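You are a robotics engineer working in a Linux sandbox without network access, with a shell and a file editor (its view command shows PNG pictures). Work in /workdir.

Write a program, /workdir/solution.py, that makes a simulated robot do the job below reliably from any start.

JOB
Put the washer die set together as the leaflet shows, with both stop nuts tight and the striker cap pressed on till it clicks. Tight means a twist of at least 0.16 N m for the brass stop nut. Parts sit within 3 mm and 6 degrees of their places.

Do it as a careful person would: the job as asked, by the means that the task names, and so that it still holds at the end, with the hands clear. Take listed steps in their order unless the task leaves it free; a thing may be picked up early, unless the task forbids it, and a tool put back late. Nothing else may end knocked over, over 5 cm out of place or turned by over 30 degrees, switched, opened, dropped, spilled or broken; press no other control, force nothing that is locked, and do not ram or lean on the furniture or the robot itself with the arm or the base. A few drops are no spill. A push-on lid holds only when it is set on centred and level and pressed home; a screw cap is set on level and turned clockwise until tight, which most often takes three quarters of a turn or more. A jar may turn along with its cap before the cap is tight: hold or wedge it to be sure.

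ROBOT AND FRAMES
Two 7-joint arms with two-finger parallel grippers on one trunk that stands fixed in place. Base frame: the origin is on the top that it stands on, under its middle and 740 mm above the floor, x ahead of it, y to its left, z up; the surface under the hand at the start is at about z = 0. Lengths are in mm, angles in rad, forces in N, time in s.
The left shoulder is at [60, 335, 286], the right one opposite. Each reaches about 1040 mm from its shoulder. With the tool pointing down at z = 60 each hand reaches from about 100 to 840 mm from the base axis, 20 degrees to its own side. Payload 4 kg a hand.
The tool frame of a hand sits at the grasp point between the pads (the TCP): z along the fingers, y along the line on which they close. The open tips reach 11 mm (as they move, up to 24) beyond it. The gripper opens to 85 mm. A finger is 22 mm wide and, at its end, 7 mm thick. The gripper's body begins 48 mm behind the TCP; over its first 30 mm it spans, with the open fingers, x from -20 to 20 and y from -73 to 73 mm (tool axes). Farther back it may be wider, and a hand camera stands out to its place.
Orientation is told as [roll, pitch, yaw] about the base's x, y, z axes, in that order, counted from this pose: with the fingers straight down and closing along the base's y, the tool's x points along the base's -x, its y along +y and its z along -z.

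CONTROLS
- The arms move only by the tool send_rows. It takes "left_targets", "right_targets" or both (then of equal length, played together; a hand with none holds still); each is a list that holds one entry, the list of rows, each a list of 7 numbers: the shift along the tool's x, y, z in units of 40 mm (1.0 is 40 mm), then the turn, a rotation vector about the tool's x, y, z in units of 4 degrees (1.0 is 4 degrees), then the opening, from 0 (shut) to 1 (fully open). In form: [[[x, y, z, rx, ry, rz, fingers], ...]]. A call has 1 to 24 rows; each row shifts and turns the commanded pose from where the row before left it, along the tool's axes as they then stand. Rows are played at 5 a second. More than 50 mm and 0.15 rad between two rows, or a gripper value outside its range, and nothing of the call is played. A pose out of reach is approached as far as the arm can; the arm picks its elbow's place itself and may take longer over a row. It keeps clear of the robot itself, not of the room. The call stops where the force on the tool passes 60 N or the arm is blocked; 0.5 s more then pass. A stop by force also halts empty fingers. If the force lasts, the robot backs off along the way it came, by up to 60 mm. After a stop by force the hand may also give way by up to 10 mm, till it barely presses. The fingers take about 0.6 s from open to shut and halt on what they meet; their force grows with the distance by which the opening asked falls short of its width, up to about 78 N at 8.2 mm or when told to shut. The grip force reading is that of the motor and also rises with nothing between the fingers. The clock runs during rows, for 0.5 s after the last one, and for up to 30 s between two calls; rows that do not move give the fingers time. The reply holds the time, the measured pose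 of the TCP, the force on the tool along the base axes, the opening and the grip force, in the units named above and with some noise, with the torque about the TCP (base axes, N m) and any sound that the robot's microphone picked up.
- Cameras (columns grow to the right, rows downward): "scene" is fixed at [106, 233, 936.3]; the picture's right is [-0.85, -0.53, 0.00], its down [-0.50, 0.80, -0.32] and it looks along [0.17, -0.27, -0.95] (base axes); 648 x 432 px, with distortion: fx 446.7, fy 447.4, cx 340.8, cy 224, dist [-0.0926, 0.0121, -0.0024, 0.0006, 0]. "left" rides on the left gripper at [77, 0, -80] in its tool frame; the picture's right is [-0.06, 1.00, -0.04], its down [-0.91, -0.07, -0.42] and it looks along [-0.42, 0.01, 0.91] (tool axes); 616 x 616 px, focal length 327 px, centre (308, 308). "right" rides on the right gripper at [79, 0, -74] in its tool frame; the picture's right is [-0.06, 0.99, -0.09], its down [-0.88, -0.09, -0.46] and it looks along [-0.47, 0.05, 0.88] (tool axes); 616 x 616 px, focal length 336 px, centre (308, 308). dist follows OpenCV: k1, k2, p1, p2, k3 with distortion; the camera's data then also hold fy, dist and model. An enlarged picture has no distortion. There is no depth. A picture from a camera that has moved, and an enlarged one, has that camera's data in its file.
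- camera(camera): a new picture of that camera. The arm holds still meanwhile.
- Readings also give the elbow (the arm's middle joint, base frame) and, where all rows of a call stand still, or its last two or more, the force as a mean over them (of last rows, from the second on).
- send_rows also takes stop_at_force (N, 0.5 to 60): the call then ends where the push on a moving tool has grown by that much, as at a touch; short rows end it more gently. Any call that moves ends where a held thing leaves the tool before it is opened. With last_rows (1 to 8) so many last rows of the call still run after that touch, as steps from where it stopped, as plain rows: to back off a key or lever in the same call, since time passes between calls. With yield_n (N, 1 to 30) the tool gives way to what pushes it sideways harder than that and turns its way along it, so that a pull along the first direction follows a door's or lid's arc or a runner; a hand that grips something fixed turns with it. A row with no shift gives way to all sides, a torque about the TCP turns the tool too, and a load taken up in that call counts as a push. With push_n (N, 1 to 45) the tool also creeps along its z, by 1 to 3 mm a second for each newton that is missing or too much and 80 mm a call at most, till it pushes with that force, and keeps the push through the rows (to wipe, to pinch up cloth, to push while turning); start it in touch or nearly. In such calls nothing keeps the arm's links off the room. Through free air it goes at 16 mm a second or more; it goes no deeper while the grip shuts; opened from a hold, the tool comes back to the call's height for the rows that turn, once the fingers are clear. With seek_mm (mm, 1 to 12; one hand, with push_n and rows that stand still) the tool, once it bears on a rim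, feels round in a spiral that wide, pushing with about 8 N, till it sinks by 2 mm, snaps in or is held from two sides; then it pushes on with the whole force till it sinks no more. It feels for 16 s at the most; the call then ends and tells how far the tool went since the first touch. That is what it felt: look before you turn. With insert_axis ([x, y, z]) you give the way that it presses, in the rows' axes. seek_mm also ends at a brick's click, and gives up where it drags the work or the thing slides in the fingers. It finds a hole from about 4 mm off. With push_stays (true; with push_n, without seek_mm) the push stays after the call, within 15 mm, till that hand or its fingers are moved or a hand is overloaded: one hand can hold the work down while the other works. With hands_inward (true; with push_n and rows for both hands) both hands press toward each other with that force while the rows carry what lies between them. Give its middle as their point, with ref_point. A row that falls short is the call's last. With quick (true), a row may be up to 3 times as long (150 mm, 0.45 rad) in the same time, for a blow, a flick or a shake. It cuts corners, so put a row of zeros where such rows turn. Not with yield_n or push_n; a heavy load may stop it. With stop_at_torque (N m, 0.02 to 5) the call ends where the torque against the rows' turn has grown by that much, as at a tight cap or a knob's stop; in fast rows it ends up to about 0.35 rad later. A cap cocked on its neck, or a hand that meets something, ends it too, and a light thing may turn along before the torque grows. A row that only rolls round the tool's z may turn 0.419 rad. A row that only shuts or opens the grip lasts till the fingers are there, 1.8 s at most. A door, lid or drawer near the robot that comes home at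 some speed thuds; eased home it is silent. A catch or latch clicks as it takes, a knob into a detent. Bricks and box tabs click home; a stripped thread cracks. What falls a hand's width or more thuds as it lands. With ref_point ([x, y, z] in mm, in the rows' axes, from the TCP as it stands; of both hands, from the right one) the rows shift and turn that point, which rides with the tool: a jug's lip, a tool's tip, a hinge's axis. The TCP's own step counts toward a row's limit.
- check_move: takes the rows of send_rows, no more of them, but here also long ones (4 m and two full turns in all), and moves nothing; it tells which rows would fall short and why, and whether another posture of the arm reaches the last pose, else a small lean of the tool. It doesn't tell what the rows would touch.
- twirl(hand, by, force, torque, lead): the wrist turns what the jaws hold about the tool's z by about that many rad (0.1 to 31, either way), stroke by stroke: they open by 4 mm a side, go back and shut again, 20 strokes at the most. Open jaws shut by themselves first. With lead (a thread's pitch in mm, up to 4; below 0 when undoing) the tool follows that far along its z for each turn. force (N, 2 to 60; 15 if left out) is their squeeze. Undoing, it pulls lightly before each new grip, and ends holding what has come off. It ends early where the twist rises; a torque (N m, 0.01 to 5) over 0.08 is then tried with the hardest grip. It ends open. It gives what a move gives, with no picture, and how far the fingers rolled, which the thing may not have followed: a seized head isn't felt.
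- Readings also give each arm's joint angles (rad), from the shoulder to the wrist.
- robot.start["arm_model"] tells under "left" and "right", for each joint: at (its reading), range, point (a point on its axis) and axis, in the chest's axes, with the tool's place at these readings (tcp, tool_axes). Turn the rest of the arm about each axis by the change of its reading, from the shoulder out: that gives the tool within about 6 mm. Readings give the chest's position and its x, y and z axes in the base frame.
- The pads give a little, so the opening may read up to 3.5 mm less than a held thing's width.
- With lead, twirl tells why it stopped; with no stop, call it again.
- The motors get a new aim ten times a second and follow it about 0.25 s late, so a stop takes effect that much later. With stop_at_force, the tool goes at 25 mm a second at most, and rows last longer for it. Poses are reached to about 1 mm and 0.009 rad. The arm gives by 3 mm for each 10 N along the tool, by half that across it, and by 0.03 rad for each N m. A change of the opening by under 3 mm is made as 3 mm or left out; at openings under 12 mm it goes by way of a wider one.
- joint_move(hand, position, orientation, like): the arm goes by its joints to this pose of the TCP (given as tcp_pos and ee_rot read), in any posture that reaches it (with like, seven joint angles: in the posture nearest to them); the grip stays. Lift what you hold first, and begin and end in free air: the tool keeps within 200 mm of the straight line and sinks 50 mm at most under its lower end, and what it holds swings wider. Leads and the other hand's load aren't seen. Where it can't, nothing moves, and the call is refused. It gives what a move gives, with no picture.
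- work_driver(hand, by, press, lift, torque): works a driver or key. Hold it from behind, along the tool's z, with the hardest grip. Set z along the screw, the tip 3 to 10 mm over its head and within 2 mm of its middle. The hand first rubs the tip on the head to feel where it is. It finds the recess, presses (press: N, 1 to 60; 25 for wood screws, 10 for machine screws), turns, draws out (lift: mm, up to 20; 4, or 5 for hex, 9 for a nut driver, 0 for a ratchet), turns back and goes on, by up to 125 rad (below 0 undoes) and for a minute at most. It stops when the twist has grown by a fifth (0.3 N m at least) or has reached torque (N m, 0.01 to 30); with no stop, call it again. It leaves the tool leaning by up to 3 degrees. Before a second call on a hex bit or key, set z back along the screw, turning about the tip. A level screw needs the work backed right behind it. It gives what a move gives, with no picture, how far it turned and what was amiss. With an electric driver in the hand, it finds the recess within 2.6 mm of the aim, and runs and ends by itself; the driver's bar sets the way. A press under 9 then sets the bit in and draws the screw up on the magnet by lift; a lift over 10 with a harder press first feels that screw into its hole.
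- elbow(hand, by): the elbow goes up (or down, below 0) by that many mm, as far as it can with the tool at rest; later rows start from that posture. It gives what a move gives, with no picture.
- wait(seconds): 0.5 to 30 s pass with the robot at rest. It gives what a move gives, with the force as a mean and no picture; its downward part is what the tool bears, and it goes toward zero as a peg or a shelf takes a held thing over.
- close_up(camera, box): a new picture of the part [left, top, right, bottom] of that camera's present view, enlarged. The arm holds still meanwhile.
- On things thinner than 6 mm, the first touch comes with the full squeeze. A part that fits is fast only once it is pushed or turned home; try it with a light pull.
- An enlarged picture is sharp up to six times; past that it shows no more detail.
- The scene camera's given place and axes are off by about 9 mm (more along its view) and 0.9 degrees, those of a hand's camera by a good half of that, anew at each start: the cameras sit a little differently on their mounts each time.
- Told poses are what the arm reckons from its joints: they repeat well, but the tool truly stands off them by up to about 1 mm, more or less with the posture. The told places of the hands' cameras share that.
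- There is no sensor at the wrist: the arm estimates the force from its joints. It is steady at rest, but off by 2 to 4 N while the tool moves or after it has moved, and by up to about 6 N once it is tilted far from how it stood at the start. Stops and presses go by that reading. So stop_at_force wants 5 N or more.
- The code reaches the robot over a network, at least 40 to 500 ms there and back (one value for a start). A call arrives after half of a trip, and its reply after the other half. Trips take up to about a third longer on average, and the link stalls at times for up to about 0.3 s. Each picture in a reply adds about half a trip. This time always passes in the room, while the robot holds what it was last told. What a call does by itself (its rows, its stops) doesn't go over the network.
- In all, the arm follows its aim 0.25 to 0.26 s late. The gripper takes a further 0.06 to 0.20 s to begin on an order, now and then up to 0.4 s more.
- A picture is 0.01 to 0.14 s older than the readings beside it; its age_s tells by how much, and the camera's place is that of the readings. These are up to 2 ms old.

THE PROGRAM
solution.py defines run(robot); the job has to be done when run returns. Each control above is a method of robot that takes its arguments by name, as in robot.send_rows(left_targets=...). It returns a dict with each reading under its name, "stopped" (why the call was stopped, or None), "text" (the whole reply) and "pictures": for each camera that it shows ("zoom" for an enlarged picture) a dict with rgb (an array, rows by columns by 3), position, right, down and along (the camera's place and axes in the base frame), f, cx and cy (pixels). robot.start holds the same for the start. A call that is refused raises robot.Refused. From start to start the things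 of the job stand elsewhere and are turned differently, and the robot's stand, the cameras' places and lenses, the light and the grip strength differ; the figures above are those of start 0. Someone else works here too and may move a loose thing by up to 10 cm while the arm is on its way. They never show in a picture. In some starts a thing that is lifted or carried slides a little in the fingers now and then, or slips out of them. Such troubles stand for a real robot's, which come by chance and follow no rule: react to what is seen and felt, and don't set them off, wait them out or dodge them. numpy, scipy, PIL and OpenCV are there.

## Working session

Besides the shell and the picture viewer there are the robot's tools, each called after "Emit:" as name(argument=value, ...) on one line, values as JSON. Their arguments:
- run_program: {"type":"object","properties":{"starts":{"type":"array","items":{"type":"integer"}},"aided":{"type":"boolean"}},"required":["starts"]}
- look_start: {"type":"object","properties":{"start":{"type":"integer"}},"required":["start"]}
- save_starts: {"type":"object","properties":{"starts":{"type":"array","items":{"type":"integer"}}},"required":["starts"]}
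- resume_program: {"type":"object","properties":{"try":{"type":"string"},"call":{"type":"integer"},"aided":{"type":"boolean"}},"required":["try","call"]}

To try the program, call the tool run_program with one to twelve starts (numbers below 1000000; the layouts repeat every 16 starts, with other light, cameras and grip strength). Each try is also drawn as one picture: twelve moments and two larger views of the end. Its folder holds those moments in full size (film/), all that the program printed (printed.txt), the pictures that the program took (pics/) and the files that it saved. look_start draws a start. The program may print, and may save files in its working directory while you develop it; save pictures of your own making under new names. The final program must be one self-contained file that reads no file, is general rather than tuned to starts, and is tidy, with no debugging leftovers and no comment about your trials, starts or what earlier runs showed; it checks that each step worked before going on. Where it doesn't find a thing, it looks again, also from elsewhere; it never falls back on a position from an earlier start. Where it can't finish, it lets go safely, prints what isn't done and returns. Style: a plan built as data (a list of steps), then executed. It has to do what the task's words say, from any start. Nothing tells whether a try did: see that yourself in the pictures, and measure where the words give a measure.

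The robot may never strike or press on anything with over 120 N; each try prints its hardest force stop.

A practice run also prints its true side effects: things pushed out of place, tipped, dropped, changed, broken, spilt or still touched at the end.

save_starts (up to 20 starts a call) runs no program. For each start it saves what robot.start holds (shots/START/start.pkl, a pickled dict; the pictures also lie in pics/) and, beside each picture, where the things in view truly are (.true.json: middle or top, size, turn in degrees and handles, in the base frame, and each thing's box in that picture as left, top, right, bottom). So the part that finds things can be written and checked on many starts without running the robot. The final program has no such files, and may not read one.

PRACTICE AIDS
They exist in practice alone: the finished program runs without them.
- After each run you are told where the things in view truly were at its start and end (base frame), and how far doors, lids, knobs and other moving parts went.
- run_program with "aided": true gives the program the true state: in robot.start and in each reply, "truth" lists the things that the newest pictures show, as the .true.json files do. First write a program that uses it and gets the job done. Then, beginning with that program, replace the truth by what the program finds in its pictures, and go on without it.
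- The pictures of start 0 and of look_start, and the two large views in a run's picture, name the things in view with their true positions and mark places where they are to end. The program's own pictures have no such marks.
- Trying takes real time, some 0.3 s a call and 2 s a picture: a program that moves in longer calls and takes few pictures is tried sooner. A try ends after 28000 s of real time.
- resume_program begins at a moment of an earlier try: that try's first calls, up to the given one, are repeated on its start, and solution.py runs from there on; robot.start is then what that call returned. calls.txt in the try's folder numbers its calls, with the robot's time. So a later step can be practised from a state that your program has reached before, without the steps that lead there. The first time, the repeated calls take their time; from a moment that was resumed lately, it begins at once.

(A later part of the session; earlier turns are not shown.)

View /workdir/tmp/a.jpg

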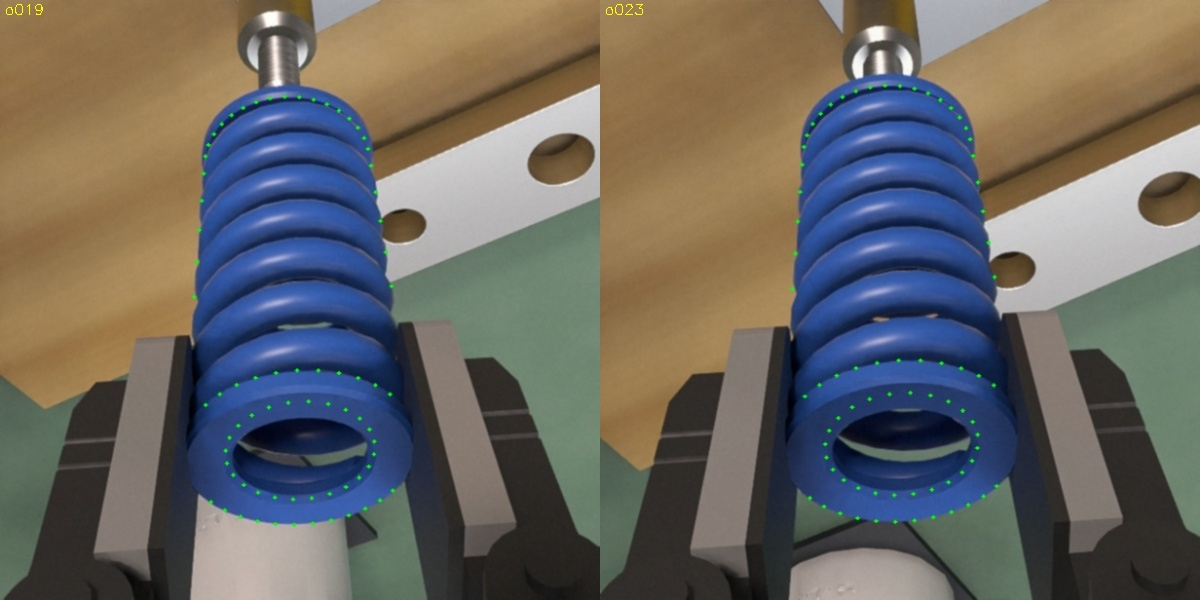

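```bash
cd /workdir && wc -l src/*.py && cat src/1_geometry.py src/2_vision.py
```

```text
  343 src/1_geometry.py
  215 src/2_vision.py
  246 src/3_search.py
  214 src/4_arm.py
   81 src/5_grasps.py
  192 src/6_bench.py
  351 src/7_job.py
 1642 total
"""Puts the washer die set together.

Every part has a solid model. Parts are found by matching the edges of these models in the hand
cameras' pictures, and are measured again before a grasp, in the fingers and in their seats.
Lengths are in mm, angles in rad; a pose is a 4 x 4 matrix.
"""
import itertools
from collections import Counter, namedtuple
from collections.abc import Callable
from dataclasses import dataclass

import cv2
import numpy as np
from scipy.spatial import ConvexHull
from scipy.spatial.distance import cdist
from scipy.spatial.transform import Rotation

# ---------------------------------------------------------------- poses

X, Y, Z = np.eye(3)
FINGERS_DOWN = np.diag([-1.0, 1.0, -1.0])


def pose(rotation=np.eye(3), position=(0, 0, 0)):
    result = np.eye(4)
    result[:3, :3], result[:3, 3] = rotation, position
    return result


def inverse(frame):
    return pose(frame[:3, :3].T, -frame[:3, :3].T @ frame[:3, 3])


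def carry(frame, points):
    return points @ frame[:3, :3].T + frame[:3, 3]


def shift(vector):
    return pose(position=vector)


def spin(vector):
    return cv2.Rodrigues(np.asarray(vector, float))[0]


def spin_of(rotation):
    return Rotation.from_matrix(rotation).as_rotvec()


def norm(vectors):
    return np.linalg.norm(vectors, axis=-1)


def unit(vectors):
    return vectors / np.maximum(norm(vectors), 1e-9)[..., None]


def swing(start, end):
    """The shortest rotation vector that takes one direction to another."""
    axis = np.cross(start, end)
    return (unit(axis) if norm(axis) > 1e-9 else X) * np.arctan2(norm(axis), start @ end)


def tilt_of(frame):
    return np.arccos(np.clip(frame[2, 2], -1, 1))


def apart(first, second):
    return norm(first[:3, 3] - second[:3, 3])


def spread(low, high, step):
    """The middles of equal pieces, none longer than step, between low and high."""
    count = max(1, int(np.ceil(abs(high - low) / step)))
    return low + (np.arange(count) + 0.5) * (high - low) / count


# ---------------------------------------------------------------- solid models

class Box:
    def __init__(self, x, y, z):
        self.low, self.high = np.sort([x, y, z]).T.astype(float)

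    def distance(self, points):
        out = np.maximum(self.low - points, points - self.high)
        x, y, z = out[..., 0], out[..., 1], out[..., 2]
        outside = np.sqrt(np.maximum(x, 0) ** 2 + np.maximum(y, 0) ** 2 + np.maximum(z, 0) ** 2)
        return outside + np.minimum(np.maximum(np.maximum(x, y), z), 0)

    def creases(self, step):
        for axis, direction in enumerate(np.eye(3)):
            values = list(zip(self.low, self.high))
            values[axis] = spread(*values[axis], step)
            for point in itertools.product(*values):
                yield point, direction

    def flanks(self, step):
        return ()


class Round:
    """A turned body about an upright axis at (x, y); its profile is (radius, height) pairs."""

    def __init__(self, *profile, x=0.0, y=0.0):
        self.profile, self.x, self.y = profile, x, y
        self.radii, self.heights = np.array(profile, float).T

    def distance(self, points):
        height = points[..., 2]
        side = np.sqrt((points[..., 0] - self.x) ** 2 + (points[..., 1] - self.y) ** 2)
        side -= np.interp(height, self.heights, self.radii)
        end = np.maximum(self.heights[0] - height, height - self.heights[-1])
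        outside = np.sqrt(np.maximum(side, 0) ** 2 + np.maximum(end, 0) ** 2)
        return outside + np.minimum(np.maximum(side, end), 0)

    def creases(self, step):
        for radius, height in self.profile:
            for angle in spread(0, 2 * np.pi, min(step / radius, 0.4)):
                cos, sin = np.cos(angle), np.sin(angle)
                yield (self.x + radius * cos, self.y + radius * sin, height), (-sin, cos, 0)

    def flanks(self, step):
        for (radius, low), (next_radius, high) in itertools.pairwise(self.profile):
            if radius == next_radius:
                for height in spread(low, high, step):
                    yield self.x, self.y, height, radius


class Shape:
    """Solids less cuts, with sample points along all their edges."""

    def __init__(self, solids, cuts=(), step=2.5):
        self.solids, self.cuts = solids, cuts
        samples = np.array([crease for body in (*solids, *cuts) for crease in body.creases(step)])
        points, tangents = samples[:, 0], samples[:, 1]
        sharp = self.is_sharp(points, tangents)
        self.points, self.tangents = points[sharp], tangents[sharp]
        self.flanks = np.reshape([flank for body in solids for flank in body.flanks(step)], (-1, 4))
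        hoops = [point for x, y, height, radius in self.flanks[::3]
                 for point, _ in Round((radius, height), x=x, y=y).creases(3 * step)]
        low, high = self.points.min(0), self.points.max(0)
        scatter = np.random.default_rng(0).uniform(low, high, (600, 3))
        self.flesh = scatter[self.distance(scatter) < -1.5][:40]
        self.probes = np.vstack([self.points, self.flesh, *hoops])
        self.middle = (low + high) / 2
        self.radius = norm(self.points - self.middle).max()
        self.ray = np.r_[0.8, 1.6, spread(2, 2 * self.radius, max(2.5, self.radius / 20))]

    def distance(self, points):
        result = np.min([body.distance(points) for body in self.solids], 0)
        for body in self.cuts:
            result = np.maximum(result, -body.distance(points))
        return result

    def is_sharp(self, points, tangents):
        """Tells true edges from seams that lie in a face, inside the shape or in the air."""
        first = unit(np.cross(tangents, (0.31, 0.53, 0.79)))
        second = np.cross(tangents, first)
        inside = sum(self.distance(points + 0.1 * (np.cos(a) * first + np.sin(a) * second)) < 0
                     for a in np.arange(32) * np.pi / 16)
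        return (inside > 1) & (inside < 31) & (np.abs(inside - 16) > 1)

    def edges(self, eye):
        """Points and tangents of the creases and outlines that can be seen from eye."""
        centres, radii = self.flanks[:, :3], self.flanks[:, 3:]
        toward = (eye - centres) * (1, 1, 0)
        cos = radii / np.maximum(norm(toward), 1e-6)[:, None]
        beside = cos[:, 0] < 1
        centres, radii, cos, toward = centres[beside], radii[beside], cos[beside], toward[beside]
        middles = centres + radii * cos * unit(toward)
        across = radii * np.sqrt(1 - cos ** 2) * np.cross(Z, unit(toward))
        points = np.vstack([self.points, middles + across, middles - across])
        tangents = np.vstack([self.tangents, np.tile(Z, (2 * len(middles), 1))])
        rays = points[:, None] + unit(eye - points)[:, None] * self.ray[:, None]
        seen = self.distance(rays).min(1) > -0.05
        return points[seen], tangents[seen]

    def lowest(self, placed):
        return carry(placed, self.points)[:, 2].min()


def unhidden(points, eye, things):
    """Tells which points can be seen from eye, past (shape, pose) things."""
    rays = points[:, None] + (eye - points)[:, None] * np.linspace(0.1, 0.9, 70)[:, None] ** 2
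    blocked = np.zeros(rays.shape[:2], bool)
    for shape, placed in things:
        local = carry(inverse(placed), rays)
        near = norm(local - shape.middle) < shape.radius
        blocked[near] |= shape.distance(local[near]) < -0.5
    return ~blocked.any(1)


class Group:
    """(shape, pose) members that are seen as one rigid thing."""

    def __init__(self, members):
        self.members = members
        self.points = np.vstack([carry(placed, shape.points) for shape, placed in members])

    def edges(self, eye):
        found = []
        for index, (shape, placed) in enumerate(self.members):
            points, tangents = shape.edges(carry(inverse(placed), eye))
            points = carry(placed, points)
            seen = unhidden(points, eye, self.members[:index] + self.members[index + 1:])
            found.append(np.c_[points, tangents @ placed[:3, :3].T][seen])
        return np.hsplit(np.vstack(found), 2)


def clearance(shape, placed, obstacles, enough=15.0):
    """The least distance, up to enough, between a shape and (shape, pose) obstacles."""
    least = enough
    for other, there in obstacles:
        relative = inverse(there) @ placed
        if norm(carry(relative, shape.middle) - other.middle) > shape.radius + other.radius + least:
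            continue
        for one, two, frame in (shape, other, relative), (other, shape, inverse(relative)):
            points = carry(frame, one.probes)
            points = points[norm(points - two.middle) < two.radius + least]
            if len(points):
                least = min(least, two.distance(points).min())
    return least


SIDES = (-1, 1)
POST_X, DOWEL_X, SHOE_TOP = 60.0, 30.0, 23.5

# Loose parts have their origin in their middle; the shoe has it under its middle.
SHOE = Shape(
    [Box((-85, 85), (-45, 45), (0, SHOE_TOP)),
     *(Round((8, SHOE_TOP), (8, 97), (6, 99.5), x=side * POST_X) for side in SIDES),
     *(Round((3.9, 99.5), (3.9, 114.8), (2.9, 116.3), x=side * POST_X) for side in SIDES),
     *(Round((3, SHOE_TOP), (3, 52.5), (1.8, 54), x=side * DOWEL_X) for side in SIDES)],
    [Round((20.3, 13.5), (20.3, SHOE_TOP))], step=4)
RING = Shape([Round((18.5, -11), (20, -9.5), (20, 9.5), (18.5, 11))],
             [Round((11.4, -11), (11.4, 11))])
BRIDGE = Shape(
    [Box((-38, 38), (-22, 22), (-12, 12))],
    [Box((-22, 22), (-22, 22), (-12, 2)), Round((11.6, 2), (11.6, 12)),
     *(Round((3.5, -12), (3.5, 12), x=side * DOWEL_X) for side in SIDES)], step=3)
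SPRING = Shape([Round((14.5, -30), (14.5, 30))], [Round((9.2, -30), (9.2, 30))])
SPRING.flanks = SPRING.flanks[1::3]     # a coil has little of a straight outline
PLATE = Shape(
    [Box((-82, 82), (-24, 24), (-8, 8))],
    [Round((11.6, -8), (11.6, 8)),
     *(Round((8.6, -8), (8.6, 8), x=side * POST_X) for side in SIDES)], step=4)
NUT = Shape([Round((8.5, -9), (8.5, -3)), Round((14.4, -3), (14.4, 9))],
            [Round((5.5, -9), (4.3, -7.7), (4.3, 7.7), (5.5, 9))])
PUNCH = Shape([Round((9.5, -36), (11, -34), (11, 20)), Round((15, 20), (15, 34.8), (13.9, 36))])
CAP = Shape([Round((19.4, -11), (19.4, 6), (15, 11))], [Round((15.4, -11), (15.4, -3))])

# The board has its origin in the middle of its top, the leaflet in the middle of its foot.
BOARD_THICKNESS, LEAFLET_SLOPE = 12.0, np.radians(60)
SLAB = Box((-270, 270), (-130, 130), (-BOARD_THICKNESS, 0))
HOLDER = Shape([Box((126, 174), (48, 96), (0, 24))], [Round((11.6, 2), (11.6, 24), x=150, y=72)], 4)
BOARD = Shape([SLAB, *HOLDER.solids], HOLDER.cuts, step=6)
GROUND = Shape([SLAB, Box((-900, 900), (-700, 700), (-200, -BOARD_THICKNESS))], step=60)
LEAFLET = Shape([Box((-210, 210), (0, 305), (-2, 0))], step=8)
LEAFLET_STAND = Shape([Box((-210, 210), (0, 305), (-25, 0))], step=8)
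ROBOT_BODY = Shape([Round((20, 0), (20, 900)), Box((-60, 70), (-50, 50), (0, 110)),
                    *(Round((50, 0), (50, 340), x=60, y=side * 330) for side in SIDES),
                    *(Box((5, 115), (side * 275, side * 385), (-20, 2)) for side in SIDES)], step=10)


def tip_reach(gap):
    """How far the finger tips stand beyond the TCP at an opening."""
    return np.sqrt(57 ** 2 - (gap / 2 - 6.2) ** 2) - 32.8


def hand_shapes(gap, camera):
    """The finger ends at an opening, and the rest of the hand up to the wrist, in the tool's frame."""
    pad, tip, knuckle = gap / 2, tip_reach(gap), 62 + gap / 8
    x, y, z = camera

    def pair(width, inner, outer, back, front):
        return [Box((-width, width), (side * inner, side * outer), (back, front)) for side in SIDES]

    ends = pair(11, pad, pad + 7, tip - 39, tip) + pair(8, pad + 7, pad + 12, tip - 45, tip - 6)
    rest = [*pair(15, pad, pad + 30, tip - 58, tip - 39),
            *pair(20, 0.6 * pad, pad + 38, -50, tip - 52),
            Box((-20, 20), (-knuckle, knuckle), (-100, -48)),
            Box((-54, -30), (-18, 18), (-124, -80)),
            Box((x - 20, x + 18), (y - 18, y + 18), (z - 38, z + 3)),
            Box((30, x), (-15, 15), (-125, -98)),
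            Box((0, 80), (-66, 66), (-175, -130)),
            Round((48, -360), (48, -220), (38, -170), (38, -96))]
    return Shape(ends, step=4), Shape(rest, step=8)


def pad_outline(gap):
    """Points and tangents along the pads' edges that the hand's camera sees, in the tool's frame."""
    pad, tip = gap / 2, tip_reach(gap)
    lines = [((-11, pad, tip - 30), (-11, pad, tip - 5)),
             ((-7, pad, tip), (7, pad, tip)),
             ((9.9, pad + 1.5, tip - 1.8), (9.9, pad + 6.5, tip - 1.8)),
             ((11, pad + 1.5, tip - 5), (11, pad + 1.5, tip - 36)),
             ((11, pad + 7.3, tip - 5), (11, pad + 7.3, tip - 36)),
             ((11, pad + 2, tip - 37.5), (11, pad + 6.5, tip - 37.5))]
    ends = np.array([np.multiply(line, (1, side, 1)) for side in SIDES for line in lines])
    points = np.linspace(ends[:, 0], ends[:, 1], 10).reshape(-1, 3)
    return points, np.tile(unit(ends[:, 1] - ends[:, 0]), (10, 1))


# Where the pads may bear on a part: its width there, between two heights, and the hand's yaw.
Band = namedtuple("Band", "width low high yaw", defaults=[0.0])


@dataclass(frozen=True, eq=False)
class Kind:
    """A kind of loose part."""
    name: str
    shape: Shape
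    tint: str
    bands: list
    round: bool = True
    reversible: bool = False

    def righted(self, placed):
        """The pose with its upper end up, and level if it is so within what can be measured."""
        if self.reversible and placed[2, 2] < 0:
            placed = placed @ pose(spin(np.pi * X))
        lean = swing(placed[:3, 2], Z if placed[2, 2] > 0 else -Z)
        if norm(lean) * self.shape.radius < 2.5:
            placed = pose(spin(lean) @ placed[:3, :3], placed[:3, 3])
        return placed

    def likenesses(self, placed):
        """The poses in which the part looks just as it does in this one."""
        yaws = np.arange(0, 2 * np.pi - 0.01, np.pi / 12 if self.round else np.pi)
        if self.round:
            yaws += np.arctan2(placed[2, 1], placed[2, 0] + 1e-3)
        return placed @ [pose(spin(yaw * Z) @ spin(roll * X))
                         for roll in (0, np.pi)[:1 + self.reversible] for yaw in yaws]


DIE_RING = Kind("die ring", RING, "dark", [Band(39.5, -9.5, 9.5)], reversible=True)
STRIPPER = Kind("stripper bridge", BRIDGE, "yellow", [Band(44, 2, 12), Band(76, -12, 12, np.pi / 2)],
                round=False)
DIE_SPRING = Kind("die spring", SPRING, "blue", [Band(29, -30, 30)], reversible=True)
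PUNCH_PLATE = Kind("punch plate", PLATE, "steel", [Band(48, -8, 8)], round=False, reversible=True)
STOP_NUT = Kind("stop nut", NUT, "yellow", [Band(30, -3, 9)])
BLANKING_PUNCH = Kind("blanking punch", PUNCH, "mirror", [Band(30, 20, 35), Band(22, -34, 12)])
STRIKER_CAP = Kind("striker cap", CAP, "red", [Band(39, -11, 6)])


# ---------------------------------------------------------------- measuring in pictures

def told_pose(picture):
    axes = np.column_stack([picture[key] for key in ("right", "down", "along")])
    return pose(spin(spin_of(axes)), picture["position"])


class Lens:
    """A hand's camera: its told place on the tool, and the correction that calibration finds."""

    def __init__(self, picture, tool):
        self.mount = inverse(tool) @ told_pose(picture)
        self.correction = np.eye(4)
        self.focal, self.size = picture["f"], np.array(picture["rgb"].shape[1::-1])
        self.centre = np.array([picture["cx"], picture["cy"]])
        self.shapes = {}

    def hand_shapes(self, gap):
        key = round(gap), tuple(np.round((self.mount @ self.correction)[:3, 3]))
        if key not in self.shapes:
            self.shapes[key] = hand_shapes(*key)
        return self.shapes[key]


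class View:
    """A picture. Its camera stands at the told place, corrected by the lens's calibration.

    screens are the (shape, pose) things that may hide what is looked for.
    """

    def __init__(self, picture, lens, gap, screens=()):
        self.told = told_pose(picture)
        self.lens, self.gap, self.screens = lens, gap, screens
        self.tool = self.told @ inverse(lens.mount)
        self.focal = picture["f"]
        self.centre = np.array([picture["cx"], picture["cy"]]) - 0.5
        self.image = cv2.GaussianBlur(np.float32(picture["rgb"]), (0, 0), 0.7)
        self.size = np.array(self.image.shape[1::-1])
        self.grain = max(1.0, np.median(norm(np.diff(self.image[::4], axis=1))))
        self.blind = self.fingers()

    @property
    def frame(self):
        return self.told @ self.lens.correction

    def pixels(self, local):
        """Where points, given in the camera's frame, lie in the picture."""
        return self.centre + self.focal * local[..., :2] / np.maximum(local[..., 2:], 1)

    def project(self, points):
        return self.pixels(carry(inverse(self.frame), points))

    def fingers(self):
        """A mask of the pixels that the gripper covers."""
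        mask = np.zeros(self.image.shape[:2], np.uint8)
        ends, rest = self.lens.hand_shapes(self.gap)
        for body in ends.solids + rest.solids:
            if isinstance(body, Box) and body.high[2] > -55:
                corners = np.array(list(itertools.product(*zip(body.low, body.high))))
                outline = cv2.convexHull(np.int32(self.project(carry(self.tool, corners))))
                cv2.fillConvexPoly(mask, outline, 1)
        margin = 2 * int(self.focal / 180) + 1
        return cv2.dilate(mask, np.ones((margin, margin), np.uint8))

    def unexplained(self, things):
        """A mask of the pixels that lie off the edges of (shape, pose) things."""
        mask = np.ones(self.image.shape[:2], np.uint8)
        for shape, placed in things:
            points, tangents = edges_in(self, shape, placed)
            dashes = np.stack([self.project(carry(placed, points + 4 * side * tangents))
                               for side in SIDES], 1)
            cv2.polylines(mask, np.int32(np.round(dashes)), False, 0, int(self.focal / 120) + 1)
        return mask

    def shows(self, pixels):
        inside = np.all((pixels > 3) & (pixels < self.size - 4), axis=-1)
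        column, row = np.clip(pixels, 0, self.size - 1).astype(int).T
        return inside & (self.blind[row, column] == 0)

    def colours(self, pixels):
        return cv2.remap(self.image, np.float32(pixels), None, cv2.INTER_LINEAR,
                         borderMode=cv2.BORDER_REPLICATE)

    def trace(self, placed, points, tangents, everywhere=False):
        """Edge samples of a thing at a pose: camera-frame points, pixels and pixel normals."""
        relative = inverse(self.frame) @ placed
        local = carry(relative, points)
        pixels = self.pixels(local)
        along = unit(self.pixels(local + 0.1 * tangents @ relative[:3, :3].T) - pixels)
        keep = self.shows(pixels) & (local[:, 2] > 20) | everywhere
        return local[keep], pixels[keep], along[keep, ::-1] * (-1, 1)

    def nearest_edges(self, pixels, normals, reach):
        """Offsets along the normals to the picture's edges within about reach, and their worth."""
        steps = np.arange(-int(2.5 * reach) - 3, int(2.5 * reach) + 4)
        line = pixels[:, None] + normals[:, None] * steps[:, None]
        aside = normals[:, None, ::-1] * (-1.5, 1.5)
        left, middle, right = (self.colours(line + side * aside) for side in (-1, 0, 1))
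        mean = (left + middle + right) / 3
        across = norm(mean[:, 2:] - mean[:, :-2]) / 2
        lengthwise = norm(left - right)[:, 2:-2] / 3
        before, slope, after = across[:, :-2], across[:, 1:-1], across[:, 2:]
        peak = (slope >= before) & (slope > after)
        bend = np.minimum(before - 2 * slope + after, -1e-6)
        offsets = steps[2:-2] + peak * (before - after) / (2 * bend)
        worth = peak * slope ** 2 / (slope ** 2 + (2 * self.grain) ** 2 + (2 * lengthwise) ** 2)
        worth = worth ** 2 * np.exp(-0.5 * (offsets / reach) ** 2)
        share = worth ** 2 * np.sqrt(slope) + 1e-12
        return (share * offsets).sum(1) / share.sum(1), worth.max(1)

    def misfit(self, placed, edges, reach, everywhere=False):
        """Weighted equations that tie a small camera-frame motion of a thing to its edges.

        Also gives how much of the edges is matched, and how much is in view.
        """
        local, pixels, normals = self.trace(placed, *edges, everywhere)
        if len(local) < 3:
            return np.zeros((0, 6)), np.zeros(0), np.zeros(2)
        scale = self.focal / np.median(local[:, 2])
        reach = max(reach * scale, 0.7)
        offsets, worth = self.nearest_edges(pixels, normals, reach)
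        inward = -(normals * local[:, :2]).sum(1) / local[:, 2]
        slide = np.c_[normals, inward] * self.focal / local[:, 2:]
        weight = np.sqrt(worth) / (reach + 0.5)
        length = 1 / np.maximum(1 - cdist(pixels, pixels) / (2.5 * scale), 0).sum(1)
        return (np.c_[slide, np.cross(local, slide)] * weight[:, None], offsets * weight,
                np.array([length @ worth, length.sum()]))


def adjoint(frame):
    """Takes a small motion (shift, turn) in a frame's own axes to its parent's axes."""
    rotation = frame[:3, :3]
    return np.block([[rotation, np.cross(frame[:3, 3], rotation.T).T],
                     [np.zeros((3, 3)), rotation]])


def nudge(motion):
    return pose(spin(motion[3:]), motion[:3])


def edges_in(view, shape, placed):
    eye = view.frame[:3, 3]
    points, tangents = shape.edges(carry(inverse(placed), eye))
    seen = unhidden(carry(placed, points), eye, view.screens) if view.screens else slice(None)
    return points[seen], tangents[seen]


def fit(shape, guess, views, reaches=(3, 2, 1.2, 0.7, 0.4, 0.25), slack=(20, 0.5)):
    """Moves a shape from a guessed pose onto its edges. Gives the pose and the share that fits.

    slack is how far the guess may be off in shift and in turn, or in each of their six parts.
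    """
    placed, prior = guess, np.diag(np.repeat(slack, 6 // len(slack)) ** -2.0)
    for reach in reaches:
        edges = [edges_in(view, shape, placed) for view in views]
        for _ in range(3):
            back = inverse(placed) @ guess
            matrix, vector = prior.copy(), prior @ np.r_[back[:3, 3], spin_of(back[:3, :3])]
            lengths = np.zeros(2)
            for view, seen in zip(views, edges):
                rows, offsets, length = view.misfit(placed, seen, reach)
                rows = rows @ adjoint(inverse(view.frame) @ placed)
                matrix += rows.T @ rows
                vector += rows.T @ offsets
                lengths += length
            placed = placed @ nudge(np.linalg.solve(matrix, vector))
    return placed, lengths[0] / max(lengths[1], 25)


def calibrate(lens, views, things, reaches):
    """Corrects a lens so that its views agree on the finger pads and on level things.

    things are (shape, guessed pose) pairs; gives their fitted poses.
    """
    poses = [placed for _, placed in things]
    prior = np.r_[5, 5, 5, 0.01, 0.01, 0.01, np.tile([20, 20, 20, 1e-5, 1e-5, 0.1], len(things))]
    for reach in reaches:
        edges = [[edges_in(view, shape, placed) for (shape, _), placed in zip(things, poses)]
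                 for view in views]
        for _ in range(4):
            back = inverse(lens.correction)
            matrix, vector = np.diag(prior ** -2.0), np.zeros(len(prior))
            vector[:6] = np.r_[back[:3, 3], spin_of(back[:3, :3])] / prior[:6] ** 2
            for view, seen in zip(views, edges):
                rows, offsets, _ = view.misfit(view.tool, pad_outline(view.gap), min(reach, 1), True)
                matrix[:6, :6] += rows.T @ rows
                vector[:6] -= rows.T @ offsets
                for index, placed in enumerate(poses):
                    rows, offsets, _ = view.misfit(placed, seen[index], reach)
                    rows = np.c_[-rows, rows @ adjoint(inverse(view.frame) @ placed)]
                    columns = np.r_[0:6, 6 * index + 6:6 * index + 12]
                    matrix[np.ix_(columns, columns)] += rows.T @ rows
                    vector[columns] += rows.T @ offsets
            motions = np.linalg.solve(matrix, vector).reshape(-1, 6)
            lens.correction = lens.correction @ nudge(motions[0])
            poses = [placed @ nudge(motion) for placed, motion in zip(poses, motions[1:])]
    for view in views:
        view.blind = view.fingers()
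    return poses


def find_pads(lens, views):
    """Corrects a lens roughly, by the shift that lays the pads' outline on edges in all views."""
    moves = np.array(list(itertools.product(np.arange(-12, 13, 1.0), repeat=3)))
    score = 0
    for view in views:
        local, _, normals = view.trace(view.tool, *pad_outline(view.gap), everywhere=True)
        pixels = view.pixels(local - moves[:, None])
        one, other = (view.colours(pixels + 2 * side * normals).sum(-1) for side in SIDES)
        score += np.minimum(np.abs(one - other) / (one + other + 30), 0.4).mean(1)
    lens.correction = lens.correction @ shift(moves[np.argmax(score)])
    for view in views:
        view.blind = view.fingers()
```

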